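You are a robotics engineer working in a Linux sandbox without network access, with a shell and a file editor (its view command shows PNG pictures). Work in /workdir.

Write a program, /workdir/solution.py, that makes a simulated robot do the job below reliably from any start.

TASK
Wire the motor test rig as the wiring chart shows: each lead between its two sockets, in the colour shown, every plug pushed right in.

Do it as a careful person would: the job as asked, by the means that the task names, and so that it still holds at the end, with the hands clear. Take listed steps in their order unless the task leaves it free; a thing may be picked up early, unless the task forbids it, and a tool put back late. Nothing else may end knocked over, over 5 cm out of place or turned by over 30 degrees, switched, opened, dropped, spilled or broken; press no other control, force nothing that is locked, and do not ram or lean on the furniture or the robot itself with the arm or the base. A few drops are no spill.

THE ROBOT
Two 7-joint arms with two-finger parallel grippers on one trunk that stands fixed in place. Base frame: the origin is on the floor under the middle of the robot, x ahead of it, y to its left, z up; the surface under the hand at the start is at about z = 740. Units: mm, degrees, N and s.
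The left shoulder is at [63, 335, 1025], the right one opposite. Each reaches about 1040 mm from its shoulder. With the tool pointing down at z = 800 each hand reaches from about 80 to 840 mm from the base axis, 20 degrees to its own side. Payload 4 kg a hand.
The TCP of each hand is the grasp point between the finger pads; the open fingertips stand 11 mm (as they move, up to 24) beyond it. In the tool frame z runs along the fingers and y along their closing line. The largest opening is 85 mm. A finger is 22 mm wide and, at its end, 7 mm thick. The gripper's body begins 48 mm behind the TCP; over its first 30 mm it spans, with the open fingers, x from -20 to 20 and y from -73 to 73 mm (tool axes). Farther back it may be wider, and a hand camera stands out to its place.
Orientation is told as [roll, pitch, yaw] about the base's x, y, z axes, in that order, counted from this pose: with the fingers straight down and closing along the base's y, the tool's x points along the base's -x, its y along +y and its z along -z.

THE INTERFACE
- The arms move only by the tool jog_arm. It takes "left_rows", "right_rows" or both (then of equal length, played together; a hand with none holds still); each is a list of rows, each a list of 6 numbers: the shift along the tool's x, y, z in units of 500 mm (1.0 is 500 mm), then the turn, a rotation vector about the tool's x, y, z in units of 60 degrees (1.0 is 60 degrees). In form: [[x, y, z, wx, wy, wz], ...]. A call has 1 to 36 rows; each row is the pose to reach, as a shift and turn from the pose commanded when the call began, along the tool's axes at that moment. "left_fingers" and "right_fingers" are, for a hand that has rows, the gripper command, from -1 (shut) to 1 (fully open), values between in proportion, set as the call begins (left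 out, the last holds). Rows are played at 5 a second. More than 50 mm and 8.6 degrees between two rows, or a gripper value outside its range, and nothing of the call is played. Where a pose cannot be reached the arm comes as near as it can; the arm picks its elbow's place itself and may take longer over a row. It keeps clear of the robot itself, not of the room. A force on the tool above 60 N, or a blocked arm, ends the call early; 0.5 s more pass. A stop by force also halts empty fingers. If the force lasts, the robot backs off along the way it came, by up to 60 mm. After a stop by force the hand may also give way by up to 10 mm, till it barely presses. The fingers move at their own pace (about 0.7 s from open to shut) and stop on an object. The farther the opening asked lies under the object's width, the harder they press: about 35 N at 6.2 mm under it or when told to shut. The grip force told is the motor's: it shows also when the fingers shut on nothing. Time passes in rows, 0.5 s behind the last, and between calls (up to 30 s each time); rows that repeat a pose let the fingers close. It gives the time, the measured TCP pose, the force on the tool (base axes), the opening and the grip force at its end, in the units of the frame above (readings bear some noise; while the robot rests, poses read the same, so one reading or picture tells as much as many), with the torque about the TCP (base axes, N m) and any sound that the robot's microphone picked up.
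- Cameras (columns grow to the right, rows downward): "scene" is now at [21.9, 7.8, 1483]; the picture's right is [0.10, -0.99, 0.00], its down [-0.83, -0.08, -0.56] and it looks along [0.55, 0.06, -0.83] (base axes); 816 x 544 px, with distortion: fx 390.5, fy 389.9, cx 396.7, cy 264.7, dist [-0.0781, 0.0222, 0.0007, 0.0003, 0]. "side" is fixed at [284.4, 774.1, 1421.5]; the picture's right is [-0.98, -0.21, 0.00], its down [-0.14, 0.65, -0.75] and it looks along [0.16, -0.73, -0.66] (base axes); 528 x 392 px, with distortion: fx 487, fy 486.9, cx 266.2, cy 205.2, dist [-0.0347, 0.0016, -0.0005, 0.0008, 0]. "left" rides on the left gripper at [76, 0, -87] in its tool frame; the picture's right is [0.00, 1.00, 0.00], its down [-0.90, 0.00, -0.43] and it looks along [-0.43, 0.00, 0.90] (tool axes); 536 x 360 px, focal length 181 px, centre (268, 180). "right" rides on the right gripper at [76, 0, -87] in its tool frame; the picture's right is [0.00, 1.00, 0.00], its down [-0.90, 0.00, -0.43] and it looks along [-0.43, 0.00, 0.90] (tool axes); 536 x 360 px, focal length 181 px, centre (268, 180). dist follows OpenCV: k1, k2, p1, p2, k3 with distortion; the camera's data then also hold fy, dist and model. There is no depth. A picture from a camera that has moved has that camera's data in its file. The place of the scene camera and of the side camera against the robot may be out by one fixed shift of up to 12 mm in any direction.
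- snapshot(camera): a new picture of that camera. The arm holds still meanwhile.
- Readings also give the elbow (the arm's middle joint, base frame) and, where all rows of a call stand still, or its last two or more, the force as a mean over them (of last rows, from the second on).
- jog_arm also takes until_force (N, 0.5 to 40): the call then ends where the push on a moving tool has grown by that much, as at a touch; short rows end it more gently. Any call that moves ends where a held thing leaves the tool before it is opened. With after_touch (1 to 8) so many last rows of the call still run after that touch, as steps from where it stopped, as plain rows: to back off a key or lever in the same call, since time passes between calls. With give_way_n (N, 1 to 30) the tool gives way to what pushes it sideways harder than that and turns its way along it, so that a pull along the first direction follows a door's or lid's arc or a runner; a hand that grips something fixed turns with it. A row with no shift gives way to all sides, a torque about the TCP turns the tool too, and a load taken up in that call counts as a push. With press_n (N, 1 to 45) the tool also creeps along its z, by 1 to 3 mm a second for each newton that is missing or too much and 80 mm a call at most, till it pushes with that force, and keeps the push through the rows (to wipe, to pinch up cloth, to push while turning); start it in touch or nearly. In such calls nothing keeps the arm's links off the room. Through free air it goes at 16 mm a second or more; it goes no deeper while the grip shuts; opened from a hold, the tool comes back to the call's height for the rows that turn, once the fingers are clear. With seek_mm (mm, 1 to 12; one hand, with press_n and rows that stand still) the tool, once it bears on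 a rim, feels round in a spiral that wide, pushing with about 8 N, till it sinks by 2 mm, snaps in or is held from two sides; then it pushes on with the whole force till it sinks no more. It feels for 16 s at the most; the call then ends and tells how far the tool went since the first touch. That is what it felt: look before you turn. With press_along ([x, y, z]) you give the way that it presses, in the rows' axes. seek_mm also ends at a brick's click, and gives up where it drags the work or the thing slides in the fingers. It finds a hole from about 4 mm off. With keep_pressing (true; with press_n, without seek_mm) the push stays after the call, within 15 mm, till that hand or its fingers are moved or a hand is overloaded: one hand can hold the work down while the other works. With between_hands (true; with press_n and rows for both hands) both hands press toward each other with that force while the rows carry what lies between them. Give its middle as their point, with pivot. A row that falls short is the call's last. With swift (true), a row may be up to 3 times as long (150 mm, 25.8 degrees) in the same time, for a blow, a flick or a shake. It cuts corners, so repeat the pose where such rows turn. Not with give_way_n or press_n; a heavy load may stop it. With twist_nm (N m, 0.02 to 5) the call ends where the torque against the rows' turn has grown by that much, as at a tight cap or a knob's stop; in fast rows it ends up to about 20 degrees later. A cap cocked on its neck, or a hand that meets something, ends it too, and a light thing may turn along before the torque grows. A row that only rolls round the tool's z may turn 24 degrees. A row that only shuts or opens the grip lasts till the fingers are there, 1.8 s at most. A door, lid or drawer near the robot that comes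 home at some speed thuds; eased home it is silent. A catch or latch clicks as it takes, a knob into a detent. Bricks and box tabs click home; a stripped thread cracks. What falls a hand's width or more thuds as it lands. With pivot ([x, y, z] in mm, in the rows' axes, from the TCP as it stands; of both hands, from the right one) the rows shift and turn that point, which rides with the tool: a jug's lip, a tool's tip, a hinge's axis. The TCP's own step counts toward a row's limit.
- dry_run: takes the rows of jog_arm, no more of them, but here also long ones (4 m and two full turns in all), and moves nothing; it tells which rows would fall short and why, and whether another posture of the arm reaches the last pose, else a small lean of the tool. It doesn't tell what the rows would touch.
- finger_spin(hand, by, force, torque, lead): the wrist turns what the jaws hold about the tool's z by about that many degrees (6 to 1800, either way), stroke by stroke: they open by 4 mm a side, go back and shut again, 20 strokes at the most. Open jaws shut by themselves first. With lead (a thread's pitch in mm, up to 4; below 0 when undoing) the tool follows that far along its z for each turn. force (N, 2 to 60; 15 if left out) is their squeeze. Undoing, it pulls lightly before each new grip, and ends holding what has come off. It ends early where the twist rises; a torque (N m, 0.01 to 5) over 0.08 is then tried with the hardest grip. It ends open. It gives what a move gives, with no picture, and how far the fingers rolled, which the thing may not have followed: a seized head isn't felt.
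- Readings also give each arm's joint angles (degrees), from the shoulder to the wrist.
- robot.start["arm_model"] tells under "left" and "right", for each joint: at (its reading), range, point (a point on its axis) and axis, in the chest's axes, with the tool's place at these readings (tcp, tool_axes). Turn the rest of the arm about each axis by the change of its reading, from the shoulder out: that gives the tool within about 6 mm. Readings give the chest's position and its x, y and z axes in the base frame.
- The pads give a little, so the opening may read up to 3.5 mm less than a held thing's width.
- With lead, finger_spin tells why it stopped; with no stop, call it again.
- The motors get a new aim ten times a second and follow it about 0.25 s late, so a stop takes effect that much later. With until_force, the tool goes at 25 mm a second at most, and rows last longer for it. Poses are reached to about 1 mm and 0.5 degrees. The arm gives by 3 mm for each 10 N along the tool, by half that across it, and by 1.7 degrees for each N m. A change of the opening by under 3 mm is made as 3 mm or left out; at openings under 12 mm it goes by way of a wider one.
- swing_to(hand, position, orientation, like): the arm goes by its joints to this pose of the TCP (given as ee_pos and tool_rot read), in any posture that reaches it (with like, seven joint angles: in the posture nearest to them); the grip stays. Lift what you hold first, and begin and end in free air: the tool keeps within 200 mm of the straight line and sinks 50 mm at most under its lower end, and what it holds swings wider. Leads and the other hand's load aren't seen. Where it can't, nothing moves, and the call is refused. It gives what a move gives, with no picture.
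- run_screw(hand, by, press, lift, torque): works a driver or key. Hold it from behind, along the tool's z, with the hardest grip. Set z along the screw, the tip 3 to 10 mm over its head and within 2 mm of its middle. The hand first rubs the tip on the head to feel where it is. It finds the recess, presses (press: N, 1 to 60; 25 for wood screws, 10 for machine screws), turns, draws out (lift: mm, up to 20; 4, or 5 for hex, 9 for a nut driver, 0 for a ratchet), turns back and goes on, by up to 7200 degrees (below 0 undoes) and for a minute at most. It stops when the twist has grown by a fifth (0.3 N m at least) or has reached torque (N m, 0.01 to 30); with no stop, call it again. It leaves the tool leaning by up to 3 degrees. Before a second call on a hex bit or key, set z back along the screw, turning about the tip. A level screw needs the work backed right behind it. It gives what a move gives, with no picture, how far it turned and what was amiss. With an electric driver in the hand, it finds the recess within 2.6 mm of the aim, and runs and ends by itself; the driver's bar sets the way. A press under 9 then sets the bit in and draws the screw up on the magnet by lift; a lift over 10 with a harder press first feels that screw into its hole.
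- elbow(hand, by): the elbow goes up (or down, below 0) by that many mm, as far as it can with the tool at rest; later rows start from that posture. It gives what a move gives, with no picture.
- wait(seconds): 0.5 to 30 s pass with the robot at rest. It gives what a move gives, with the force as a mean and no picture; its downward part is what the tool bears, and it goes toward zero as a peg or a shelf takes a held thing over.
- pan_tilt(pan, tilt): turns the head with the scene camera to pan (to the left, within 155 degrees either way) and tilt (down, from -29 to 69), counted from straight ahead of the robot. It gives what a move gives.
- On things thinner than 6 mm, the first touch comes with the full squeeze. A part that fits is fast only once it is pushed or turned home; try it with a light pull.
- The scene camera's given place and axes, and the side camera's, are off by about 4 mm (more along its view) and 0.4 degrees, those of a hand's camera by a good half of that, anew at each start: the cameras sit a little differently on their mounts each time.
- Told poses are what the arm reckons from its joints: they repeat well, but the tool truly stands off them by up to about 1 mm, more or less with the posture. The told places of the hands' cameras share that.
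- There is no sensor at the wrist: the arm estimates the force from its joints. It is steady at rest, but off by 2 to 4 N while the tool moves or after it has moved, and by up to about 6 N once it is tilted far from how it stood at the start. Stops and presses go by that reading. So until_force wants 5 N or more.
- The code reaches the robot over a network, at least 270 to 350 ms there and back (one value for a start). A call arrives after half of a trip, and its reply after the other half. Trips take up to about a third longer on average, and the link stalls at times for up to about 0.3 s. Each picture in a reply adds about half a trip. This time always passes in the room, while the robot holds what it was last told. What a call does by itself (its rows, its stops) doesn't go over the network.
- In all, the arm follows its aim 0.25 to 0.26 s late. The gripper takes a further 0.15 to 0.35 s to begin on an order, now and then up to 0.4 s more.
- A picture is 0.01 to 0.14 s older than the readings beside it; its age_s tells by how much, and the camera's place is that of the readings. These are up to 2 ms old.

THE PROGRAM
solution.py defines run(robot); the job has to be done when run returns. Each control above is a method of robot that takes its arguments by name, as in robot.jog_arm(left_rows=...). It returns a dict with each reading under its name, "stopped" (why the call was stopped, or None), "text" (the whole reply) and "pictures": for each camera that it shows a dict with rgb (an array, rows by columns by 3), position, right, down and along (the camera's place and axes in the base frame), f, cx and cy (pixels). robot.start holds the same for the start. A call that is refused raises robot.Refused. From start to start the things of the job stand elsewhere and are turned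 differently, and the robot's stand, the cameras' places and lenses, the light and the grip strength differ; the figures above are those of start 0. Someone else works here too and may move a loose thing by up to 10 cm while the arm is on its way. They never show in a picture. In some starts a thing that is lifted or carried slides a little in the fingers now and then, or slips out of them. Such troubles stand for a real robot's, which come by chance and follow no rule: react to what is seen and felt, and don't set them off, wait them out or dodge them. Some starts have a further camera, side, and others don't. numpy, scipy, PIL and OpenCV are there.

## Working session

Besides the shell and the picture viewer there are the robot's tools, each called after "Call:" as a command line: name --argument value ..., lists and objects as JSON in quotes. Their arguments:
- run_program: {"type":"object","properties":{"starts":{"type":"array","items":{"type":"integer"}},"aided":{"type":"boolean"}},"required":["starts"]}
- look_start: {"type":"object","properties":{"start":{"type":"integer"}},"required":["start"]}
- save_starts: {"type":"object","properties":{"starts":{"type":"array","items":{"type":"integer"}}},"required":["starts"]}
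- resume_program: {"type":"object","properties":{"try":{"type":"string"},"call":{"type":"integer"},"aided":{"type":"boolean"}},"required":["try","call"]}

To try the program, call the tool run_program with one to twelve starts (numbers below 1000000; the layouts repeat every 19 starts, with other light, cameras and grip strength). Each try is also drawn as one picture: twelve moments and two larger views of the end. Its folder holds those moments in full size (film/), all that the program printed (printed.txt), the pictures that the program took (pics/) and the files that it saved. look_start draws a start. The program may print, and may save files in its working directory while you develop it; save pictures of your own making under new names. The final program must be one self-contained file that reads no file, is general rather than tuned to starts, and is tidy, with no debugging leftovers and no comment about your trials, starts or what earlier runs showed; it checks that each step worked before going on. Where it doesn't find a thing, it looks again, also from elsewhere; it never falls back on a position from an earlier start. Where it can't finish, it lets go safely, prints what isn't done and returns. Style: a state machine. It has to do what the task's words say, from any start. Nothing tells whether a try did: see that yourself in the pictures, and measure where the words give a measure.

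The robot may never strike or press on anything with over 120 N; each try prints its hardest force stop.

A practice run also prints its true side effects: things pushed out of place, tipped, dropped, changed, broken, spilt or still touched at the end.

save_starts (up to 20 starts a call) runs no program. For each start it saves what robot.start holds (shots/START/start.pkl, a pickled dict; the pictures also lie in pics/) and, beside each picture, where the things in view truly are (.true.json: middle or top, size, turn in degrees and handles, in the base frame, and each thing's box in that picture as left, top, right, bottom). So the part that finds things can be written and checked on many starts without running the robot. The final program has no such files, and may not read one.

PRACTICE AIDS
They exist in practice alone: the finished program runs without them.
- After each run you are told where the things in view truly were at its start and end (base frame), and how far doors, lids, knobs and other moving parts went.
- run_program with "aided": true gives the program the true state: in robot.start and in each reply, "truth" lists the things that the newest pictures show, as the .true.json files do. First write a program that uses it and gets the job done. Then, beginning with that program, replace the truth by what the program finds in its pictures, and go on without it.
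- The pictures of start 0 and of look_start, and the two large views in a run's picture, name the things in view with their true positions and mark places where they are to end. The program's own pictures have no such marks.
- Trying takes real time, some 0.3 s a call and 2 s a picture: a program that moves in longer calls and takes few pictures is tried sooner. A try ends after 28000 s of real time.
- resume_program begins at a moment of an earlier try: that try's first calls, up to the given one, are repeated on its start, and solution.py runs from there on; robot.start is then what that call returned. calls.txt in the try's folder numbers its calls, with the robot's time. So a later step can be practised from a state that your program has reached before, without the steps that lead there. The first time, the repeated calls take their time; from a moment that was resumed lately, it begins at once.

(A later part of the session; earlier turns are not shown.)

```bash
cd /workdir && ls && wc -l src/*.py && cat mk.sh && cat drop.py short.py dev.py 2>/dev/null || (ls src; cat src/drop.py src/short.py src/dev.py)
```

```text
an1.py
an2.py
an3.py
an4.py
base.py
common.py
full.py
held.pkl
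held_data.py
lib.py
log.txt
mk.sh
pics
runs
shots
sl.py
solution.py
src
src_v014
st.py
start0
t1.py
t2.py
t3.py
t4.py
t5.py
t6.py
t7.py
t8.py
t9.py
v
   96 src/a_head.py
  106 src/b_view.py
   99 src/c2_chart.py
  119 src/c_board.py
   83 src/d2_held.py
   79 src/d2_lying.py
   86 src/d_plugs.py
   29 src/dev.py
   21 src/drop.py
  143 src/e_hand.py
  672 src/h_main.py
    8 src/short.py
   55 src/v1_main.py
   92 src/v2_main.py
    8 src/x1.py
 1696 total
#!/bin/bash
cd /workdir/src; P="a_head.py b_view.py c_board.py c2_chart.py d_plugs.py d2_held.py d2_lying.py e_hand.py"
cat $P > ../lib.py; cat $P h_main.py > ../full.py
if [ "$1" == final ]; then grep -v '#D$' ../full.py > ../solution.py; else cat ../full.py "$@" > ../solution.py; fi
a_head.py
b_view.py
c2_chart.py
c_board.py
d2_held.py
d2_lying.py
d_plugs.py
dev.py
drop.py
e_hand.py
h_main.py
short.py
v1_main.py
v2_main.py
x1.py
# dev only: let go of some plugs on the way, to practise the recovery
_W2=Wiring
class Wiring(_W2):
    drops=None
    def carry(self):
        hand,end=self.hand,self.end
        if self.drops is None:
            self.rng=np.random.default_rng(int(abs(sum(self.robot.start['left_joint angles']))*10)+SEED)
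            lying=any(not e.standing for e in self.ends)
            self.drops=[] if lying else list(self.rng.choice(8,2,replace=False))
        k=self.ends.index(end)
        if k in self.drops:
            self.drops.remove(k)
            place,axes=self.over(self.board.socket(end.socket),CARRY_HEIGHT)
            f=self.rng.uniform(0.05,1); top=np.r_[hand.position[:2],place[2]]
            sw=Rotation.from_matrix(hand.axes.T@axes).as_rotvec(degrees=True)
            hand.move(hand.position+25*UP,top,(top+f*(place-top),hand.axes@turn(sw,f)),step=20)
            print('DROP',end.socket,round(f,2))
            return self.lost
        return super().carry()
SEED=0
# dev only: begin with the side that has a lying plug, and stop when its lead is in
_Wiring=Wiring
class Wiring(_Wiring):
    def study_chart(self):
        n=super().study_chart()
        if self.board.origin[0]>600: self.unsurveyed.reverse()
        self.unsurveyed=self.unsurveyed[:1]
        return n


_out=open('log.txt','w')
_print=print
def print(*a):
    _print(*a,file=_out,flush=True)
    if a and isinstance(a[0],str) and a[0].startswith(('!','Not done','Done')): _print(*a)
class _Rec:
    def __init__(s,robot):
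        s._r=robot; s.start=robot.start; s.Refused=robot.Refused; s.log=[('start',{},robot.start)]
    def __getattr__(s,n):
        f=getattr(s._r,n)
        def g(**k):
            r=f(**k); s.log.append((n,k,r))
            if n=='jog_arm':
                h='left' if 'left_rows' in k else 'right'
                x=[l for l in r['text'].split('\n') if not l.startswith(('left_','right_','chest','head','t:','left joints','right joints'))]
                print('  #%d'%(len(s.log)-1),r['t'],h[0],r[h+'_ee_pos'],r[h+'_tool_rot'],'F',r[h+'_wrist_force'],'o',r[h+'_opening'],'j7',round(r[h+'_joint angles'][6]),{a[-7:]:round(b,2) for a,b in k.items() if 'rows' not in a and 'along' not in a} or '',' | '.join(l.replace('the left tool ','').replace('the right tool ','').replace(' hand)',')').replace('since the first touch','').replace('stopped in ','')[:60] for l in x))
                if 'pop' in r['text']: print('! POP',len(s.log)-1)
            else: print('  #%d'%(len(s.log)-1),n,*k.values())
            return r
        return g
_run=run
def run(robot):
    import pickle
    np.set_printoptions(suppress=True,precision=2,linewidth=200)
    r=_Rec(robot)
    try: _run(r)
    finally: pickle.dump(r.log,open('log.pkl','wb'))
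```

```bash
cd /workdir && cat src/a_head.py src/e_hand.py
```

```text
"""Wire the motor test rig as its wiring chart shows.

Lengths are mm, angles degrees, and places are in the robot's base frame unless said otherwise.
"""
from itertools import product

import cv2
import numpy as np
from scipy import ndimage
from scipy.optimize import least_squares
from scipy.spatial.transform import Rotation

# The rig's board: sockets as (away from the user, to the left), from the middle of the driver's row.
SOCKETS = {
    "BATTERY -": (92, 100), "BATTERY +": (92, 56), "IN": (92, 6), "OUT": (92, -38), "SIG": (92, -100),
    "GND": (48, 56), "V+": (48, -56), "PWM": (48, -100),
    "A+": (0, 100), "A-": (0, 56), "B+": (0, -56), "B-": (0, -100),
    "MOTOR 1 +": (-52, 100), "MOTOR 1 -": (-52, 56), "MOTOR 2 +": (-52, -56), "MOTOR 2 -": (-52, -100),
}
# The grey rings round them belong to a print that is a little smaller than the board.
RINGS = {name: 0.985 * np.array(at) + (0.3, 0.0) for name, at in SOCKETS.items()}
DRIVER = (27.0, 0.0)            # middle of the red driver module
RING_RADIUS = 6.9
BOARD_HEIGHT = 34.0
BOARD_SPAN = (-100, 160, -130, 130)
PARTS = (                       # what stands on the board: its span, its height, and the colour of its body
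    ((-78, -54, -31, 31), 27, None), ((5, 51, -23, 23), 12, "red"), ((31, 47, -13, 13), 22, "black"),
    ((129, 155, 38, 118), 18, "black"), ((126, 158, -36, 4), 25, "red"), ((126, 150, -109, -85), 17, "black"),
)
TABLE_GUESS = 740.0

# The chart: how it leans back, and the size and height (along the card) of its drawing of the board.
CHART_LEAN, CHART_SCALE, CHART_RISE = 30.0, 0.995, 107.5

# The racks and the plugs.
RACK_HEIGHT, RACK_WIDTH, RACK_PITCH, RACK_SLOTS = 18.0, 20.0, 40.0, 8
PLUG_RADIUS, BODY_LENGTH, PIN_LENGTH = 6.5, 32.0, 15.0
CORD_HEIGHT = 8.0               # where the cord leaves the body, above its foot
CORD_LENGTH = 390.0
COLOURS = ("yellow", "blue", "green", "red", "black")

# The gripper.
PAD_POINT = 13.5                # where a plug's axis crosses the pads, beyond the TCP
GRIP_HEIGHT = 23.0              # and how far that lies above the foot of its body
GRIP_OPENING = 27.0
CAMERA_OFFSET = 76.0            # of a hand's camera, along the tool's x
WRIST_LENGTH, ARM_REACH = 309.5, 712.0

# The work.
HEAD_POSES = (None, dict(pan=8, tilt=50), dict(pan=-10, tilt=45), dict(pan=20, tilt=58), dict(pan=0, tilt=38))
SURVEY_POSES = (((40, 120, 130), 30, 0, 0), ((10, 30, 90), 45, 20, 0), ((30, 40, 80), 70, 0, 20),
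                ((20, 175, 130), 90, 0, 0))     # (from the board, yaw, pitch, roll) for the left hand
INSPECTION_SPOTS = (-60, 45), (20, 45), (100, 45), (90, -15)    # on the board, for the left hand
CARRY_HEIGHT = 44.0             # of a carried plug's tip over the board
CORD_WAY = 115.0                # cords are led outward and a little toward the user, away from the free sockets
SLANT = 60.0                    # between the fingers and a plug that is taken up to be stood in the rack
LAY_WAY = 25.0                  # a plug is laid down with its pin ahead and this much outward
HAUL_PITCH = -50.0              # of a hand that holds a lead high up
LOOSE_SCORE = 0.7               # the least score of a lying plug, its pin included
MAX_TRIES = 14

UP = np.array([0.0, 0.0, 1.0])
TOOL_DOWN = np.diag([-1.0, 1.0, -1.0])


def unit(v):
    return np.asarray(v, float) / np.linalg.norm(v, axis=-1, keepdims=True)


def heading(angle):
    """The level unit vector at this angle from the base's x."""
    a = np.radians(angle)
    return np.stack([np.cos(a), np.sin(a), np.zeros_like(a)], -1)


def bearing(v):
    return float(np.degrees(np.arctan2(v[1], v[0])))


def wrap(angle):
    return (angle + 180.0) % 360.0 - 180.0


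def turn(axis, angle):
    return Rotation.from_rotvec(np.asarray(axis, float) * angle, degrees=True).as_matrix()


def tool_axes(yaw, pitch=0.0, roll=0.0):
    """The tool's axes as columns. A positive pitch lifts the camera's side away from the table."""
    return Rotation.from_euler("xyz", [roll, pitch, yaw], degrees=True).as_matrix() @ TOOL_DOWN


def ramp(x, low, high):
    return np.clip((x - low) / (high - low), 0.0, 1.0)


# ---------------------------------------------------------------------------------------- the arms

def finger_reach(opening):
    """How far the fingertips stand beyond the TCP."""
    return 23.0 - 12.0 * (opening / 85.0) ** 2.4


def hand_shape(opening):
    """Points on the fingers, their links, the camera and the gripper's body, in the tool's frame."""
    half, tip = opening / 2, finger_reach(opening)
    edge = [(half, tip), (half + 7, tip), (half + 13, tip - 10), (half + 14, tip - 39), (half + 22, tip - 42),
            (half + 31, tip - 45), (half * 0.8 + 39, -34), (half * 0.6 + 47, -47), (half * 0.3 + 58, -60), (68, -73)]
    points = [(x, y, z) for y, z in edge for x in (-11.5, 0, 11.5)]
    points += [(x, y, z) for x, z in ((20, -52), (66, -95), (80, -89), (92, -85), (103, -105), (-45, -85), (-56, -85))
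               for y in (6, 19)]
    return np.array([(x, side * y, z) for x, y, z in points for side in (1, -1)])


class Hand:
    """One arm with its gripper and camera."""

    def __init__(self, robot, name):
        self.robot, self.name = robot, name
        self.side = 1 if name == "left" else -1
        self.shoulder = np.array([63.0, 335.0 * self.side, 1025.0])
        self.mount, self.white = np.zeros(6), None
        self.misses = []            # how far from the aim plugs went home, in the tool's axes
        self.popped = False         # whether a plug was heard to leave its socket
        self.shut = False           # whether the fingers were last told to shut
        self.reply = robot.start

    @property
    def position(self):
        return np.array(self.reply[self.name + "_ee_pos"], float)

    @property
    def axes(self):
        roll, pitch, yaw = self.reply[self.name + "_tool_rot"]
        return tool_axes(yaw, pitch, roll)

    @property
    def pose(self):
        return self.position, self.axes

    @property
    def opening(self):
        return self.reply[self.name + "_opening"]

    @property
    def holding(self):
        return self.shut and self.opening > 8

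    @property
    def bias(self):
        return np.median([np.zeros(3)] + self.misses, axis=0)

    def wound(self, place, yaw):
        """How far the last joint is wound up with this yaw: it is at its ends near 0 and 360."""
        return (self.side * (yaw - bearing(place - self.shoulder))) % 360

    def stretch(self, place, axes):
        """How far the wrist would be beyond easy reach."""
        return np.linalg.norm(place - WRIST_LENGTH * axes[:, 2] - self.shoulder, axis=-1) - ARM_REACH

    def within_reach(self, place, axes):
        """The place, drawn toward the shoulder as far as needed."""
        place = np.array(place, float)
        while self.stretch(place, axes) > 0:
            place[:2] -= 5 * unit((place - WRIST_LENGTH * axes[:, 2] - self.shoulder)[:2])
        return place

    def row_to(self, place, axes):
        origin, frame = self.pose
        angle = Rotation.from_matrix(frame.T @ axes).as_rotvec(degrees=True)
        return [float(v) for v in np.r_[frame.T @ (place - origin) / 500, angle / 60]]

    def jog(self, poses, opening=None, **options):
        """Play the poses as the rows of one call. True unless it was stopped."""
        if opening is not None:
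            self.shut = opening == 0
            options[self.name + "_fingers"] = float(np.clip(opening / 42.5 - 1, -1, 1))
        options[self.name + "_rows"] = [self.row_to(*pose) for pose in poses]
        self.reply = self.robot.jog_arm(**options)
        self.popped |= self.heard("pop")
        return not self.reply["stopped"]

    def move(self, *goals, step=35.0, **options):
        """Go in straight lines through the goals, each a place or (place, axes), and come to rest. True if there."""
        p0, r0 = self.pose
        poses = []
        for goal in goals:
            p1, r1 = goal if isinstance(goal, tuple) else (goal, r0)
            swing = Rotation.from_matrix(r0.T @ r1).as_rotvec(degrees=True)
            count = int(np.ceil(max(np.linalg.norm(p1 - p0) / step, np.linalg.norm(swing) / 7.0, 1e-6)))
            poses += [(p0 + (p1 - p0) * k / count, r0 @ turn(swing, k / count)) for k in range(1, count + 1)]
            p0, r0 = poses[-1]
        parts = [poses[k:k + 20] for k in range(0, len(poses), 20)]
        return all(self.jog(part + part[-1:] * 2, **options) for part in parts) and np.linalg.norm(self.position - p0) < 6

    def travel(self, place, axes, height, **options):
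        """Go to the pose at no less than this height, round the way that the last joint allows."""
        start, now = self.pose
        angles = [Rotation.from_matrix(r @ TOOL_DOWN).as_euler("xyz", degrees=True) for r in (now, axes)]
        winding = 180 - self.reply[self.name + "_joint angles"][6]
        winding += wrap(self.wound(start, angles[0][2]) - winding)
        angles[0][2] = bearing(start - self.shoulder) + self.side * winding
        angles[1][2] = bearing(place - self.shoulder) + self.side * self.wound(place, angles[1][2])
        ends = [np.r_[p[:2], max(p[2], height)] for p in (start, place)]
        legs = int(abs(angles[1][2] - angles[0][2]) // 60) + 1
        goals = []
        for share in np.linspace(0, 1, legs + 1):
            roll, pitch, yaw = angles[0] + share * (angles[1] - angles[0])
            on_way, attitude = ends[0] + share * (ends[1] - ends[0]), tool_axes(yaw, pitch, roll)
            goals.append((self.within_reach(on_way, attitude) if 0 < share < 1 else on_way, attitude))
        return self.move(*goals, (np.array(place, float), axes), **options)

    def rise(self, by, **options):
        return self.move(self.position + by * UP, **options)

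    def park(self):
        """Go out of the scene camera's view, into a posture that leaves every joint room."""
        place, yaw = [350.0, 480.0 * self.side, 1030.0], 80.0 * self.side
        self.travel(np.array(place), tool_axes(yaw), 1000)
        try:
            self.reply = self.robot.swing_to(hand=self.name, position=place, orientation=[0.0, 0.0, yaw],
                                             like=[-27.0, 5.0, 0.0, 105.0, 0.0, 70.0, 127.0])
        except self.robot.Refused:
            pass

    def grip(self, opening):
        self.jog([self.pose], opening)

    def press(self, force, rows=2, **options):
        """Push straight down."""
        self.jog([self.pose] * rows, press_n=force, press_along=[float(v) for v in -self.axes[2]], **options)

    def heard(self, sound):
        return any(line.startswith("heard") and sound in line for line in self.reply["text"].splitlines())

    def look(self):
        return View(self.robot.snapshot(camera=self.name)["pictures"][self.name], self.mount, self.white)
```

```bash
cd /workdir && sed -n 1,340p src/h_main.py
```

```text
# ----------------------------------------------------------------------------------------- the job

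class End:
    """One plug of a lead: where it is and where it has to go."""

    def __init__(self, hand, colour, slot, socket, standing):
        self.hand, self.colour, self.slot, self.socket = hand, colour, slot, socket
        self.partner = None
        self.standing = standing    # whether it is thought to stand in its slot
        self.lies_at = None         # where it was last known to lie
        self.laid = False           # whether it was put down out of the way, to wait for its turn
        self.done = False
        self.tries = self.setbacks = self.hauls = 0
        self.failed_grips = []

    def can_be_hauled(self):
        return self.hauls < 3 and (self.partner.done or self.partner.standing)

    def urgency(self):
        """Plugs that lie about come first, and those that give trouble last."""
        return 2 if self.setbacks >= 3 else int(self.standing or self.laid)

    def note_failure(self, place, axes):
        self.setbacks += 1
        self.failed_grips.append((place, axes))

    def distrust(self, place, axes):
        """A cost for grips that are like those that have failed."""
        return sum(25 * np.exp(-np.sum((place - at) ** 2) / 50 - np.sum((axes - turned) ** 2) / 0.15)
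                   for at, turned in self.failed_grips)


def grip_place(foot, axes):
    """Where the TCP grips the upright plug with this foot."""
    return foot + GRIP_HEIGHT * UP - PAD_POINT * axes[:, 2]


def loose_grips(plug):
    """Ways to grip a lying plug, as (cost, kind, yaw, pitch, opening, where the middle of the fingertips goes)."""
    aside = heading(plug.yaw + 90)
    attitudes = [("across", about, pitch) for about in (0, 180) for pitch in (0, 15, -15, -30)]
    attitudes += [("slanted", 0, SLANT - 90 + plug.slope)] * (abs(plug.slope) < 25)
    gaps = (6.5, 6.5), (8, 3), (3, 8), (2.5, 2.5), (8, 0.8), (0.8, 8)
    for (kind, about, pitch), twist, along, (left, right) in product(attitudes, range(-24, 25, 12), (0, 4, -5), gaps):
        width = 2 * PLUG_RADIUS + 20 * np.tan(np.radians(abs(twist)))
        cost = 8 / (min(left, right) + 0.5) + 0.4 * abs(twist) + max(along, -2.5 * along)
        cost += (kind == "across") * (25 + 0.2 * abs(pitch))
        middle = plug.foot + (GRIP_HEIGHT + along - 4 * (kind == "slanted")) * plug.axis + (left - right) / 2 * aside
        yield cost, kind, plug.yaw + about + twist, pitch, width + left + right, middle
    for about, shift, along in product((90, -90), (0, 3, -3, 6, -6), (0, 4, -4)):
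        middle = plug.middle + (along - PIN_LENGTH / 2) * plug.axis + shift * aside
        yield 40 + abs(shift) + abs(along) + abs(plug.slope), "endwise", plug.yaw + about, 0, 58, middle


class Wiring:
    """The state machine. Each state is a method that returns the next one."""

    def __init__(self, robot):
        self.robot = robot
        self.hands = [Hand(robot, name) for name in ("left", "right")]
        self.head_poses = iter(HEAD_POSES)
        self.unsurveyed = list(self.hands)
        self.board = self.chart = None
        self.wires, self.ends, self.racks = [], [], {}
        self.unseen, self.shaken = set(), set()     # plugs in their sockets, yet to be looked at or pushed again
        self.hand = self.end = None                 # who works, and on which plug
        self.hold = self.loose = None               # how that plug is held, or how it lies
        self.lay_pose = self.lay_spot = None        # how and where it can be put down
        self.spin = self.yaw = 0.0                  # how it is to be turned, and the tool's yaw for setting it in
        self.target = self.depth = None             # the hole, and how far the tip was felt to be below the TCP
        self.attempts = 0

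    def run(self):
        state, refusals = self.study_chart, 0
        while state is not None and refusals < 4:
            print('=====', state.__name__, self.end and self.end.socket)  #D
            try:
                state = state()
            except self.robot.Refused as refusal:
                print('! refused', refusal)  #D
                state, refusals = self.let_go, refusals + 1
        missing = self.free_sockets()
        print("Not done: no plug is home in " + ", ".join(missing) if missing else "Done: every lead is wired.")

    # ---- what is known of the rig

    def free_sockets(self):
        taken = {end.socket for end in self.ends if end.done}
        return [name for name in SOCKETS if name not in taken]

    def foot_of(self, end):
        return self.board.socket(end.socket) if end.done else end.slot

    def upright_plugs(self):
        """The colour and the foot of each plug that stands in a rack or a socket."""
        return [(end.colour, self.foot_of(end)) for end in self.ends if end.done or end.standing]

    def ground(self, points, margin=0.0):
        """The height of whatever stands within the margin of each point, leads aside."""
        board = self.board
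        x, y, _ = board.local(points).T
        height = np.full(len(points), board.table)
        for (x0, x1, y0, y1), top, _ in ((BOARD_SPAN, 0, None),) + PARTS:
            height[(x > x0 - margin) & (x < x1 + margin) & (y > y0 - margin) & (y < y1 + margin)] = board.origin[2] + top
        for slots in self.racks.values():
            way, offsets = unit(slots[-1] - slots[0]), points - slots.mean(0)
            along, across = np.abs(offsets @ way), np.abs(offsets @ np.cross(UP, way))
            height[(along < RACK_PITCH * 3.8 + margin) & (across < RACK_WIDTH / 2 + margin)] = slots[0, 2]
        for _, foot in self.upright_plugs():
            height[np.linalg.norm((points - foot)[:, :2], axis=1) < PLUG_RADIUS + 1.5 + margin] = foot[2] + BODY_LENGTH
        return height

    def strain(self, place, axes, yaw, opening=GRIP_OPENING):
        """How awkward a pose is for the working hand: its last joint, its reach and the chart count."""
        hand = self.hand
        wound = hand.wound(place, yaw)
        joint = 0.3 * max(0, 35 - wound, wound - 140) + 10 * max(0, 14 - wound, wound - 346)
        stretch = hand.stretch(np.r_[place[:2], self.board.origin[2] + 95], axes)
        room = self.chart.clearance(place + hand_shape(opening) @ axes.T).min()
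        return joint + 2 * max(0, stretch) + 3 * max(0, 14 - room)

    def crowding(self, place, axes, opening):
        """A cost for a pose in which the hand would touch the rig, or nearly so."""
        points = place + hand_shape(opening) @ axes.T
        inside, near, fairly_near = ((self.ground(points, margin) - points[:, 2]).max() for margin in (0, 1.2, 3))
        return (inside > 0) * (40 + 3 * inside) + 8 * (near > 0) + 6 * (fairly_near > 0)

    def track_board(self, view, search=True, afresh=False):
        """Correct the board's place by the free sockets in view; search for it if they aren't as expected."""
        board, rings = self.board, find_rings(view, self.board, self.free_sockets())
        if search and (afresh or not rings):
            moved, _ = search_board(view, self.board, 110, 12)
            found = find_rings(view, moved, self.free_sockets())
            print('searched', moved.pose - self.board.pose, len(found), len(rings))  #D
            if len(found) > len(rings):
                board, rings = moved, found
        if rings:
            self.board = fit_board(view, rings, board)
        print('rings', len(rings), self.board.pose - board.pose)  #D

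    def take_turn(self, hand):
        """One arm works at a time, with the other out of its way."""
        if self.hand not in (None, hand):
            self.hand.park()
        self.hand = hand
        return hand

    def look_down(self, spot, height=70):
        """A picture from right above the spot, or from as near to that as the reach and the chart allow."""
        hand, height = self.hand, self.board.origin[2] + height
        axes = tool_axes(hand.side * 90)
        place = hand.within_reach(np.r_[spot[:2], height] - CAMERA_OFFSET * axes[:, 0], axes)
        while self.chart.clearance(place + hand_shape(GRIP_OPENING) @ axes.T).min() < 15:
            place[0] -= 5
        hand.travel(place, axes, height, opening=GRIP_OPENING)
        return hand.look()

    # ---- states: getting to know the rig

    def study_chart(self):
        """Find the board and read the chart with the head's camera, from another angle each time."""
        for hand in self.hands:
            hand.park()
        for head_pose in self.head_poses:
            if head_pose:
                self.robot.pan_tilt(**head_pose)
            view = View(self.robot.snapshot(camera="scene")["pictures"]["scene"])
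            board, _ = search_board(view, Board(575, 0, TABLE_GUESS + BOARD_HEIGHT, 0), 330, 30)
            chart = search_chart(view, board)
            wires = chart and read_chart(view, chart)
            print('chart', head_pose, board.pose, wires and len(wires))  #D
            if wires:
                self.board, self.chart, self.wires = board, chart, wires
                return self.survey
        return self.finish

    def survey(self):
        """Calibrate the next hand's camera on the board."""
        hand = self.take_turn(self.unsurveyed[0])
        side, views, rings = hand.side, [], []
        for offset, yaw, pitch, roll in SURVEY_POSES:
            axes = tool_axes(side * yaw, pitch, side * roll)
            place = hand.within_reach(self.board.origin + np.multiply(offset, (1, side, 1)), axes)
            hand.travel(place, axes, self.board.origin[2] + (80 if views else 150))
            views.append(hand.look())
            board, _ = search_board(views[-1], self.board, *((12, 1.5) if any(rings) else (110, 9)))
            found = find_rings(views[-1], board, self.free_sockets())
            if len(found) >= 3:
                self.board = fit_board(views[-1], found, board, free_height=True)
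            rings.append(find_rings(views[-1], self.board, self.free_sockets()) if len(found) >= 3 else {})
            print(self.board.pose, len(rings[-1]))  #D
        if sum(map(bool, rings)) < 3:
            return self.study_chart
        hand.mount, self.board = calibrate(views, rings, self.board)
        view, names = next(pair for pair in zip(views, rings) if pair[1])
        hand.white = paper_white(view, self.board, names)
        print('mount', hand.mount, self.board.pose, 'white', hand.white)  #D
        return self.read_rack

    def read_rack(self):
        """List the plugs in the rack on the working hand's side, and give each its socket."""
        hand, ends = self.unsurveyed.pop(0), []
        for offset in (None, (20, 170), (-30, 120), (60, 200)):
            view = hand.look() if offset is None else self.look_down(self.board.place(np.multiply(offset, (1, hand.side))), 130)
            slots, colours, scores = find_rack(view, self.board, hand.side)
            print(slots[0], slots[-1], colours, scores)  #D
            found = self.match_leads(slots, colours, scores > 0.3)
            if len(found) > len(ends):
                ends, self.racks[hand] = found, slots
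            if len(ends) == RACK_SLOTS:
                break
        self.ends += ends
        return self.choose

    def match_leads(self, slots, colours, filled):
        """The ends of the rack's leads. Each lead gets the open wire of its colour that lies most on its side."""
        hand, ends = self.hand, []
        for k, colour in enumerate(colours):
            taken = {end.socket for end in self.ends + ends}
            wires = [wire[1:] for wire in self.wires if wire[0] == colour and wire[1] not in taken]
            if wires and filled[2 * k:2 * k + 2].any():
                sockets = max(wires, key=lambda names: hand.side * sum(SOCKETS[name][1] for name in names))
                sockets = sorted(sockets, key=lambda name: (SOCKETS[name][0], -hand.side * SOCKETS[name][1]))
                pair = [End(hand, colour, slots[i], name, filled[i]) for i, name in enumerate(sockets, 2 * k)]
                pair[0].partner, pair[1].partner = pair[1], pair[0]
                ends += pair
        return ends

    def next_end(self):
        """The plug whose turn it is. Those in a rack go from its near end to the far one."""
        return min((end for end in self.ends if not end.done and end.tries < MAX_TRIES), key=End.urgency, default=None)

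    def choose(self):
        if self.hand.popped:
            self.shaken = {end for end in self.ends if end.done}
            self.unseen |= self.shaken
            self.hand.popped = False
        self.end = self.next_end()
        if self.shaken or (self.unseen and not self.end):
            return self.inspect
        if not self.end:
            return self.survey if self.unsurveyed else self.finish
        self.end.tries += 1
        self.take_turn(self.end.hand)
        return self.find if self.end.standing else self.search

    # ---- states: from the rack to the socket

    def attitudes(self, foot, target, spin):
        """Yaws for gripping and for inserting, `spin` apart if possible, and a pitch that suits both."""
        side, best = self.hand.side, (np.inf,)
        for pitch, yaw, slack in product(range(0, -31, -3), range(-20, 161, 5), (0, -10, 10, -20, 20, -40, 40)):
            yaws = side * yaw, side * (yaw + slack) + spin
            cost = 0.5 * abs(pitch) + 0.3 * abs(slack) + 0.02 * abs(side * yaws[1] - 60)
            for at, angle in zip((foot, target), yaws):
                if cost < best[0]:
                    axes = tool_axes(angle, pitch)
                    place = grip_place(at, axes)
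                    cost += self.strain(place, axes, angle) + (self.end.distrust(place, axes) if self.end else 0)
            best = min(best, (cost, *yaws, pitch))
        return best[1:]

    def sight_upright(self):
        """Look closely at the upright plug, from two sides if in doubt: its foot and its cord's bearing, or Nones."""
        hand, end = self.hand, self.end
        guess = self.foot_of(end)
        others = [self.look_down(guess - (50, 0, 0))] if end.tries > 1 else []
        yaw, _, pitch = self.attitudes(guess, self.board.socket(end.socket), 0)
        axes = tool_axes(yaw, pitch)
        hand.travel(grip_place(guess, axes) + 45 * UP + 15 * heading(yaw), axes, self.board.origin[2] + 75,
                    opening=GRIP_OPENING)
        view = hand.look()
        foot, score = fit_standing([view], end.colour, guess)
        score = min([score] + [fit_standing([other], end.colour, foot, 1.0)[1] for other in others])
        print('plug', foot, foot - guess, round(score, 2), 'cord', cord_bearing(view, end.colour, foot))  #D
        return (foot, cord_bearing(view, end.colour, foot)) if score > 0.4 else (None, None)

    def grip_upright(self, foot, target, spin):
        """Grip the upright plug so that it can be turned by `spin` and set in the target. True if it is held."""
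        hand, end = self.hand, self.end
        yaw, self.yaw, pitch = self.attitudes(foot, target, spin)
        axes = tool_axes(yaw, pitch)
        place = grip_place(foot, axes)
        if hand.move((place + 28 * UP, axes)) and hand.move((place, axes), step=12):
            hand.grip(0)
            if 11.0 < hand.opening < 13.6:
                self.hold = Hold(hand.axes.T @ (foot - hand.position) * (1, 0, 1), -pitch)
                self.lay_spot = self.outside(end.slot)
                self.lay_pose = self.lay_spot + 40 * UP, axes
                end.standing = end.done = False
                return True
        print('! bad grip', end.socket, hand.opening)  #D
        end.note_failure(place, axes)
        hand.grip(GRIP_OPENING)
        hand.rise(45)
        return False

    def find(self):
        """Find the plug in its slot, and how to turn it so that its cord will lie clear of the other plugs."""
        hand, end = self.hand, self.end
        foot, cord = self.sight_upright()
        if foot is None:
            end.standing = False
            return self.search
        end.slot = foot
        way = np.clip(hand.side * bearing(foot - self.board.socket(end.socket)), CORD_WAY + hand.side * self.board.yaw, 150)
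        self.spin = np.clip(wrap(hand.side * way - (hand.side * 90 if cord is None else cord)), -110, 110)
        return self.pick

    def pick(self):
        held = self.grip_upright(self.end.slot, self.board.socket(self.end.socket), self.spin)
        return self.carry if held else self.choose

    def over(self, target, height):
        """The pose that holds the plug upright with its tip this high over the target."""
        axes = tool_axes(self.yaw, -self.hold.lean)
        return target + height * UP + axes @ (self.hand.bias - self.hold.tip), axes

    def sunk(self):
        """How far the held plug's tip is below the rim of the target."""
        return self.target[2] - (self.hand.position + self.hand.axes @ self.hold.tip)[2]

    def miss(self):
        """How far the hand has gone sideways from its aim."""
        return (self.hand.position - self.over(self.target, 0)[0]) * (1, 1, 0)

    def carry(self):
        hand = self.hand
        self.depth, self.attempts = None, 0
        place, axes = self.over(self.board.socket(self.end.socket), CARRY_HEIGHT)
        hand.move(hand.position + 25 * UP, np.r_[hand.position[:2], place[2]], (place, axes), step=20)
        return self.aim if hand.holding else self.lost

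    def aim(self):
        """Correct the hold and the socket's place by pictures from over the socket."""
        hand = self.hand
        for high in (True, False):
            if not high:
                hand.move(self.over(self.board.socket(self.end.socket), 10), step=12, until_force=12)
            if not hand.holding:
```

```bash
cd /workdir && sed -n 341,680p src/h_main.py
```

```text
                return self.lost
            view, before = hand.look(), self.board
            self.track_board(view, search=high, afresh=self.attempts >= 2)
            hold = measure_hold(view, self.end.colour, hand.pose, self.hold, self.depth)
            print('aim', hold and (hold.tip - self.hold.tip, round(hold.lean - self.hold.lean, 1)))  #D
            self.hold, self.depth = hold or self.hold, None
            if high and np.linalg.norm(self.board.origin - before.origin) > 10:
                hand.move(self.over(self.board.socket(self.end.socket), CARRY_HEIGHT))
        self.target = self.board.socket(self.end.socket)
        return self.insert

    def feel_for_hole(self, spiral):
        """Touch down on the target, and feel round for its hole if need be. True once the pin is well in."""
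        hand = self.hand
        hand.move(self.over(self.target, 5), step=10, until_force=12)
        if hand.holding:
            hand.move(self.over(self.target, -7.5), step=2, until_force=6)
        print('touch', round(self.sunk(), 1))  #D
        if hand.holding and self.sunk() > 3.5:
            hand.press(10, rows=4, give_way_n=1)
            print('direct', round(self.sunk(), 1))  #D
        if hand.holding and -3.5 < self.sunk() < 7:
            hand.press(10, seek_mm=spiral)
        print('sought', round(self.sunk(), 1))  #D
        return hand.holding and 6.5 < self.sunk() < PIN_LENGTH + 6

    def insert(self):
        """Set the pin in its socket and push the plug home, giving way sideways so that it doesn't jam."""
        hand, end = self.hand, self.end
        if not self.feel_for_hole(4):
            if not hand.holding:
                return self.lost
            self.attempts += 1
            self.depth = hand.position[2] - self.target[2]
            print('! no hole', end.socket, round(self.sunk(), 1))  #D
            hand.rise(CARRY_HEIGHT)
            return self.aim if self.attempts < 4 else self.stand
        snapped = hand.heard("snap")
        hand.press(20, rows=8, give_way_n=1)
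        snapped |= hand.heard("snap")
        print('RESULT', end.socket, snapped, round(self.sunk(), 1), 'miss', hand.axes.T @ self.miss(), 'bias', hand.bias)  #D
        if snapped:
            hand.misses.append(hand.bias + hand.axes.T @ self.miss())
            self.set_done(end, True)
        hand.grip(GRIP_OPENING)
        hand.rise(50)
        return self.choose if snapped else self.seat

    def set_done(self, end, done):
        end.done = done
        if done:
            self.unseen.add(end)

    def press_top(self, end):
        """Push on the top of a plug in its socket with the shut fingertips. True if it is there, and home."""
        hand = self.hand
        top = self.board.socket(end.socket) + BODY_LENGTH * UP
        yaw, _, pitch = self.attitudes(top, top, 0)
        axes = tool_axes(yaw, pitch)
        place = top - finger_reach(0) * axes[:, 2]
        hand.travel(place + 22 * UP, axes, top[2] + 45, opening=0)
        touched = not hand.move(place - 4 * UP, step=3, until_force=6)
        print('top touch', hand.position - place)  #D
        if touched:
            hand.press(22, rows=8, give_way_n=1)
        home = touched and (hand.heard("snap") or abs(hand.position[2] - place[2]) < 2.5)
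        print('! top', end.socket, home, round(hand.position[2] - place[2], 1))  #D
        hand.rise(45)
        return home

    def seat(self):
        self.set_done(self.end, self.press_top(self.end))
        return self.choose

    # ---- states: a plug that lies about

    def lost(self):
        """The plug has left the fingers. It may have dropped back into its slot."""
        print('! lost', self.end.socket)  #D
        self.hand.grip(max(GRIP_OPENING, self.hand.opening))
        self.end.standing, self.end.tries = True, self.end.tries + 1
        return self.find

    def look_for_loose(self, spots):
        """Pictures from over the spots, without the things that could be taken for the lost plug."""
        colour, views = self.end.colour, [self.look_down(spot) for spot in spots]
        for view in views:
            for foot in (foot for shade, foot in self.upright_plugs() if shade == colour):
                view.hide(colour, outline(view, foot, UP, 1.5))
            for span, top, _ in (part for part in PARTS if part[2] == colour):
                corners = self.board.place([(x, y) for x in span[:2] for y in span[2:]])
                view.hide(colour, np.r_[corners, corners + top / 2 * UP])
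        return views

    def examine(self, place):
        """Look closely at what may be the lost plug; give it if it is."""
        offsets = (-55, 0), (0, -45 * self.hand.side), (45, 0)
        views = self.look_for_loose([place[:2] + offset for offset in offsets])
        spots = spot_loose(views, self.end.colour, [(at - 50, at + 50) for at in place[:2]], [place[2] - PLUG_RADIUS])
        fits = [fit_loose(views, self.end.colour, spot) for spot in [place] + spots[:2]]
        plug, score = max(fits, key=lambda fit: fit[1])
        print('examine', place, round(score, 2), plug and (plug.middle - 7.5 * plug.axis, round(wrap(plug.yaw)), round(plug.slope)))  #D
        return plug if score > LOOSE_SCORE else None

    def search(self):
        """Look for the plug where it last lay, then between the rack and the board, on the board and outside."""
        hand, end = self.hand, self.end
        print('search', end.socket)  #D
        self.loose = None if end.lies_at is None else self.examine(end.lies_at)
        first, views, tried = self.racks[hand][0], [], []
        area = (first[0] - 70, first[0] + 400), sorted(first[1] + hand.side * np.array([-330, 260]))
        for outward in (85, -25, 170, -135) if end.laid else (-25, -135, 85, -245):
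            if self.loose:
                break
            views += self.look_for_loose([first + (ahead, hand.side * outward, 0) for ahead in (40, 150, 260)])
            self.track_board(views[-2], search=outward == -135)
            if self.stands_in_socket(end, views):
                return self.seat
            spots = spot_loose(views, end.colour, area, np.linspace(self.board.table, self.board.origin[2], 3))
            spots = [spot for spot in spots if self.chart.clearance(spot) > 0
                     and self.ground(spot[None])[0] < spot[2] + 8]
            fits = sorted((fit_loose(views, end.colour, spot) for spot in spots[:14]), key=lambda fit: -fit[1])
            print('fits', [(p.middle, round(p.slope), round(s, 2)) for p, s in fits[:4] if p])  #D
            for plug in [plug for plug, score in fits[:4] if score > LOOSE_SCORE - 0.15]:
                if not self.loose and all(np.linalg.norm(plug.middle - at) > 15 for at in tried):
                    tried.append(plug.middle)
                    self.loose = self.examine(plug.middle)
        end.lies_at, end.laid = self.loose and self.loose.middle, False
        if self.loose:
            return self.pick_loose
        print('! not found', end.socket)  #D
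        if end.can_be_hauled():
            return self.haul
        end.standing, end.tries, end.setbacks = True, end.tries + 3, end.setbacks + 3
        return self.choose

    def stands_in_socket(self, end, views):
        foot = self.board.socket(end.socket)
        views = [view for view in views if view.shows(foot) and np.linalg.norm((view.position - foot)[:2]) < 130]
        scores = sorted(max(fit_standing([view], end.colour, foot + rise * UP, 2.0)[1] for rise in (0, 5))
                        for view in views)
        print('stands', end.socket, np.array(scores))  #D
        return len(scores) >= 2 and scores[-2] > 0.4

    def outside(self, slot):
        """Where a plug lies on the open table beside this slot."""
        return np.r_[slot[:2] + (0, self.hand.side * 100), self.board.table + PLUG_RADIUS]

    def clear_spot(self):
        """The place outside the rack that is most free of leads, within the reach of the cord and the arm."""
        hand, end, slots = self.hand, self.end, self.racks[self.hand]
        middle = self.outside(end.slot)
        view = self.look_down(middle)
        grid = middle + level_grid((-160, 161), (-70, 71), 0, 2.0)
        leads = np.max([view.sample(view.patches(colour), grid) for colour in COLOURS], 0)
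        cost = 400 * ndimage.gaussian_filter(np.where(view.shows(grid), leads, 0.1), 9)
        cost += np.abs(grid - middle) @ (0.1, 0.3, 0)
        for excess in (np.linalg.norm(grid - self.foot_of(end.partner), axis=-1) - 290,
                       hand.stretch(grid + 130 * UP, TOOL_DOWN) + 15, 75 - self.chart.clearance(grid),
                       slots[0, 0] - grid[..., 0], hand.side * (middle[1] - grid[..., 1]) - 35):
            cost += 2 * np.maximum(excess, 0)
        return grid.reshape(-1, 3)[np.argmin(cost)]

    def best_loose_grip(self):
        """The grip for the lying plug that has the most room: (kind, place, axes, opening)."""
        hand, plug, best = self.hand, self.loose, (np.inf,)
        floor = self.ground(plug.middle[None])[0]
        for cost, kind, yaw, pitch, opening, middle in sorted(loose_grips(plug), key=lambda grip: grip[0]):
            if cost >= best[0]:
                break
            axes = tool_axes(yaw, pitch)
            tips = np.r_[middle[:2], np.clip(floor + 1, middle[2] - 9, middle[2] - 4) + 11.5 * abs(axes[2, 0])]
            place = tips - finger_reach(opening) * axes[:, 2]
            cost += self.crowding(place, axes, opening) + self.end.distrust(place, axes)
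            cost += 0.5 * self.strain(place, axes, yaw, opening) + 5 * max(0, hand.stretch(place + 80 * UP, axes))
            wound = (hand.wound(place, yaw) + LAY_WAY - hand.side * plug.yaw) % 360
            cost += (kind != "slanted") * (max(0, 20 - wound, wound - 340) + 0.05 * abs(wound - 100))
            if cost < best[0]:
                best = cost, kind, place, axes, opening
                note = kind, round(cost), 'yaw', round(wrap(yaw)), 'pitch', round(pitch), 'opening', round(opening), 'crowd', round(self.crowding(place, axes, opening)), 'plug', plug.middle.round(), round(wrap(plug.yaw)), round(plug.slope)  #D
        print('grip', self.end.socket, *note)  #D
        return best[1:]

    def pick_loose(self):
        """Grip the lying plug: on the slant if there is room, so that it can be stood up, else as it fits."""
        hand, end, plug = self.hand, self.end, self.loose
        kind, place, axes, opening = self.best_loose_grip()
        if end.can_be_hauled() and (self.crowding(place, axes, opening) > 40 or end.setbacks >= 2):
            return self.haul
        print('!', end.socket, kind)  #D
        self.lay_spot = self.clear_spot()
        width = BODY_LENGTH + PIN_LENGTH if kind == "endwise" else 2 * PLUG_RADIUS
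        above = np.r_[place[:2], self.board.origin[2] + 70]
        if hand.travel(above, axes, above[2], opening=opening):
            hand.move((place + 18 * UP, axes), step=15, until_force=10)
            touched = not hand.move((place - UP, axes), step=3, until_force=6)
            if 2 < hand.position[2] - place[2] < 18:
                hand.press(8, rows=6, give_way_n=2)
            print('down', hand.position - place, touched)  #D
            if hand.position[2] < place[2] + 3.5:
                lift = finger_reach(width) - finger_reach(opening) + 0.8 * touched
                hand.move(np.r_[hand.position[:2], max(hand.position[2], place[2] - 1) + lift])
                hand.grip(0)
        if hand.holding and width - 3.5 < hand.opening < width + 4:
            lean = np.degrees(np.arccos(-hand.axes[:, 2] @ plug.axis))
            self.hold = Hold(hand.axes.T @ (plug.foot - hand.position) * (1, 0, 1), -lean)
            swing = turn(UP, wrap(hand.side * LAY_WAY - plug.yaw))
            self.lay_pose = self.lay_spot + swing @ (hand.position - plug.middle), swing @ hand.axes
            hand.move(hand.position + 25 * UP, np.r_[hand.position[:2], self.board.origin[2] + 95], step=15)
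            if hand.holding:
                end.laid, end.setbacks = True, 0
                return self.stand if kind == "slanted" and self.next_end() in (end, None) else self.lay_down
        print('! bad loose grip', hand.opening, round(hand.position[2] - place[2]))  #D
        end.note_failure(place, axes)
        hand.grip(opening)
        hand.move(np.r_[hand.position[:2], max(hand.position[2], above[2])], step=20)
        return self.choose

    def haul(self):
        """Fetch a plug out of a tight or unknown place by its lead.

        Its partner is lifted until the plug hangs free, so that it can be let down outside the rack, and put back.
        """
        hand, end, partner = self.hand, self.end, self.end.partner
        spot = self.clear_spot()
        source = (end.slot + self.board.socket(end.socket)) / 2 if end.lies_at is None else end.lies_at
        put_back = self.carry if partner.done else self.stand
        end.hauls, self.end = end.hauls + 1, partner
        foot, _ = self.sight_upright()
        if foot is None or not self.grip_upright(foot, foot, 0):
            return self.choose
        self.unseen.discard(partner)
        hand.rise(24, step=3)
        hand.popped = False
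        low, high = self.board.table + CORD_LENGTH * np.array([0.55, 1.35])
        axes = tool_axes(bearing(source - hand.shoulder) + hand.side * 40, HAUL_PITCH)
        hand.move(hand.position + 70 * UP, (np.r_[source[:2], low], axes), step=20)
        lifted = hand.holding and hand.move(np.r_[source[:2], high], step=10, until_force=8)
        print('! haul', end.socket, partner.socket, lifted, hand.position.round(), spot.round())  #D
        self.robot.snapshot(camera='scene')  #D
        if hand.holding and not hand.reply["stopped"]:
            hand.move(np.r_[spot[:2], high], np.r_[spot[:2], self.board.table + 0.85 * CORD_LENGTH], step=8)
            self.robot.snapshot(camera='scene')  #D
            end.lies_at, end.laid, end.setbacks = spot, True, 0
        if hand.holding:
            hand.move(self.over(foot, 75), step=15)
        self.robot.snapshot(camera='scene')  #D
        return put_back if hand.holding else self.lost

    def lay_down(self):
        """Put the plug on the open table outside the rack, turned so that it can be gripped on the slant."""
        hand, end = self.hand, self.end
        place, axes = self.lay_pose
        hand.travel(place + 40 * UP, axes, self.board.origin[2] + 95, step=25)
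        if not hand.holding:
            return self.lost
        hand.move((place - 3 * UP, axes), step=4, until_force=6)
        print('laid', self.lay_spot, hand.holding, hand.position - place)  #D
        end.lies_at, end.laid = self.lay_spot, True
        hand.grip(max(GRIP_OPENING, hand.opening + 14))
        hand.move(np.r_[hand.position[:2], self.board.origin[2] + 70], step=20)
        return self.choose

    def stand(self):
        """Stand the held plug in a free slot of the rack, from where it can be gripped afresh."""
        hand, end, options = self.hand, self.end, []
        taken = [foot for _, foot in self.upright_plugs()]
        liked = hand.side * 130 if self.hold.slanted else self.yaw
        for slot, self.yaw in product(self.racks[hand], liked + hand.side * np.arange(-60, 6, 5)):
            if all(np.linalg.norm(slot - foot) > 15 for foot in taken):
                pose = self.over(slot, -PIN_LENGTH)
                cost = self.strain(*pose, self.yaw) + self.crowding(*pose, GRIP_OPENING)
                options.append((cost + 0.1 * np.linalg.norm(slot - end.slot) + 0.3 * abs(self.yaw - liked), self.yaw, slot))
        cost, self.yaw, slot = min(options, key=lambda option: option[0])
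        print('stand', slot, self.yaw, round(cost), self.hold.foot, round(self.hold.lean))  #D
        hand.travel(*self.over(slot, 27), self.board.origin[2] + 95, step=25)
        for _ in range(3):
            if not hand.holding:
                return self.lost
            view = hand.look()
            hold = measure_hold(view, end.colour, hand.pose, self.hold)
            self.target = find_slot(view, slot)
            print('slanted', hold and (hand.axes @ (hold.tip - self.hold.tip), round(hold.lean, 1)), self.target - slot)  #D
            self.hold = hold or self.hold
            if self.hold.lean < -SLANT - 14:
                break
            if self.feel_for_hole(3) and np.linalg.norm(self.miss()) < 5:
                print('! stood', end.socket, self.miss(), round(self.sunk(), 1))  #D
                hand.grip(GRIP_OPENING)
                back = hand.position - 30 * hand.axes[:, 2]
                hand.move(back, back + 50 * UP, step=15)
                end.slot, end.standing = self.target, True
                return self.choose
            print('! no stand', end.socket, self.miss(), round(self.sunk(), 1))  #D
            hand.move(hand.position + 25 * UP, self.over(slot, 27))
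        return self.lay_down

    # ---- states: the end

    def inspect(self):
        """See that one hand's plugs are in their sockets. Push on those that don't show, or that were shaken."""
        hands = [end.hand for end in self.unseen]
        hand = self.take_turn(self.hand if self.hand in hands else hands[0])
        views = [self.look_down(self.board.place(np.multiply(at, (1, hand.side)))) for at in INSPECTION_SPOTS]
        self.track_board(views[1], search=bool(self.shaken))
        for end in self.ends:
            if end.hand is hand and end in self.unseen:
                if end in self.shaken or not self.stands_in_socket(end, views):
                    end.done = self.press_top(end)
                self.unseen.discard(end)
                self.shaken.discard(end)
        return self.choose

    def let_go(self):
        """After a refused call: set down what is held, and rise."""
        hand = self.hand
        if hand is None:
            return self.study_chart
        if hand.holding:
            hand.move(np.r_[hand.position[:2], self.board.table], step=6, until_force=6)
            hand.grip(max(GRIP_OPENING, hand.opening + 14))
        hand.rise(80)
        return self.choose

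    def finish(self):
        if self.hand is not None:
            self.hand.park()
        self.robot.snapshot(camera='scene')  #D


def run(robot):
    Wiring(robot).run()
```

```bash
cd /workdir && ls runs | tail -20; for s in 2 10; do grep -n -B8 -A3 -i "refus\|farther" runs/016_start$s/log.txt | cut -c1-220; echo; done; python st.py 016
```

```text
014_start20
014_start34
015_start1
015_start10
015_start15
015_start2
015_start20
015_start3
015_start34
015_start5
015_start6
015_start7
016_start10
016_start15
016_start2
016_start3
016_start34
016_start5
016_start6
016_start7
277-stands A- [0.87 0.87 0.91 0.93]
278-stands GND [0.69 0.7  0.9  0.93]
279-stands BATTERY - [0.9 0.9]
280-stands BATTERY + [0.8  0.81 0.94]
281-stands IN [0.7  0.73 0.81]
282-===== choose None
283-===== finish None
284-  #143 279.9 l [651.9, -38.2, 951.7] [-0.2, 0.0, 89.9] F [0.8, 0.8, -2.2] o 26.9 j7 58  left hand out of reach, approached as far as the arm can: ro
285:! refused row 1 steps farther than a row can; nothing moved
286-===== let_go None
287-  #144 281.7 l [650.2, -37.2, 959.9] [-0.3, 0.2, 89.9] F [0.5, 0.5, -1.3] o 26.9 j7 58  left hand out of reach, approached as far as the arm can: ro
288-===== choose None
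289-===== finish None
290-  #145 283.0 l [649.3, -36.8, 968.5] [-0.8, 0.2, 89.9] F [1.1, 1.6, -2.0] o 26.9 j7 58  left hand out of reach, approached as far as the arm can: ro
291:! refused row 1 steps farther than a row can; nothing moved
292-===== let_go None
293-  #146 284.8 l [647.5, -36.2, 975.1] [-0.8, 0.3, 89.9] F [0.5, -0.5, -0.4] o 26.9 j7 58  left hand out of reach, approached as far as the arm can: ro
294-===== choose None

279-stands B- [0.89 0.92 0.95]
280-stands PWM [0.81 0.82 0.91]
281-stands SIG [0.88 0.89]
282-stands V+ [0.62 0.75 0.85 0.92]
283-stands OUT [0.76 0.91 0.93]
284-===== choose None
285-===== finish None
286-  #143 268.0 r [706.2, -69.1, 958.2] [0.6, 0.2, -89.8] F [0.2, 0.6, -0.1] o 26.9 j7 68  right hand out of reach, approached as far as the arm can: r
287:! refused row 1 steps farther than a row can; nothing moved
288-===== let_go None
289-  #144 269.6 r [704.5, -69.7, 966.3] [0.7, 0.3, -89.8] F [0.0, 0.1, -0.4] o 26.9 j7 68  right hand out of reach, approached as far as the arm can: r
290-===== choose None

016 64 no snap 1 touch pct [2.905 4.4   4.6   4.8   5.285] miss [0.6 1.2 1.8] home 15.3
  touch 1 3 4 nosnap 0 went>1.2 0 nosnap&went 0 long 0
  touch 3 4.5 13 nosnap 0 went>1.2 0 nosnap&went 0 long 0
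  touch 4.5 9 47 nosnap 1 went>1.2 4 nosnap&went 1 long 0
```

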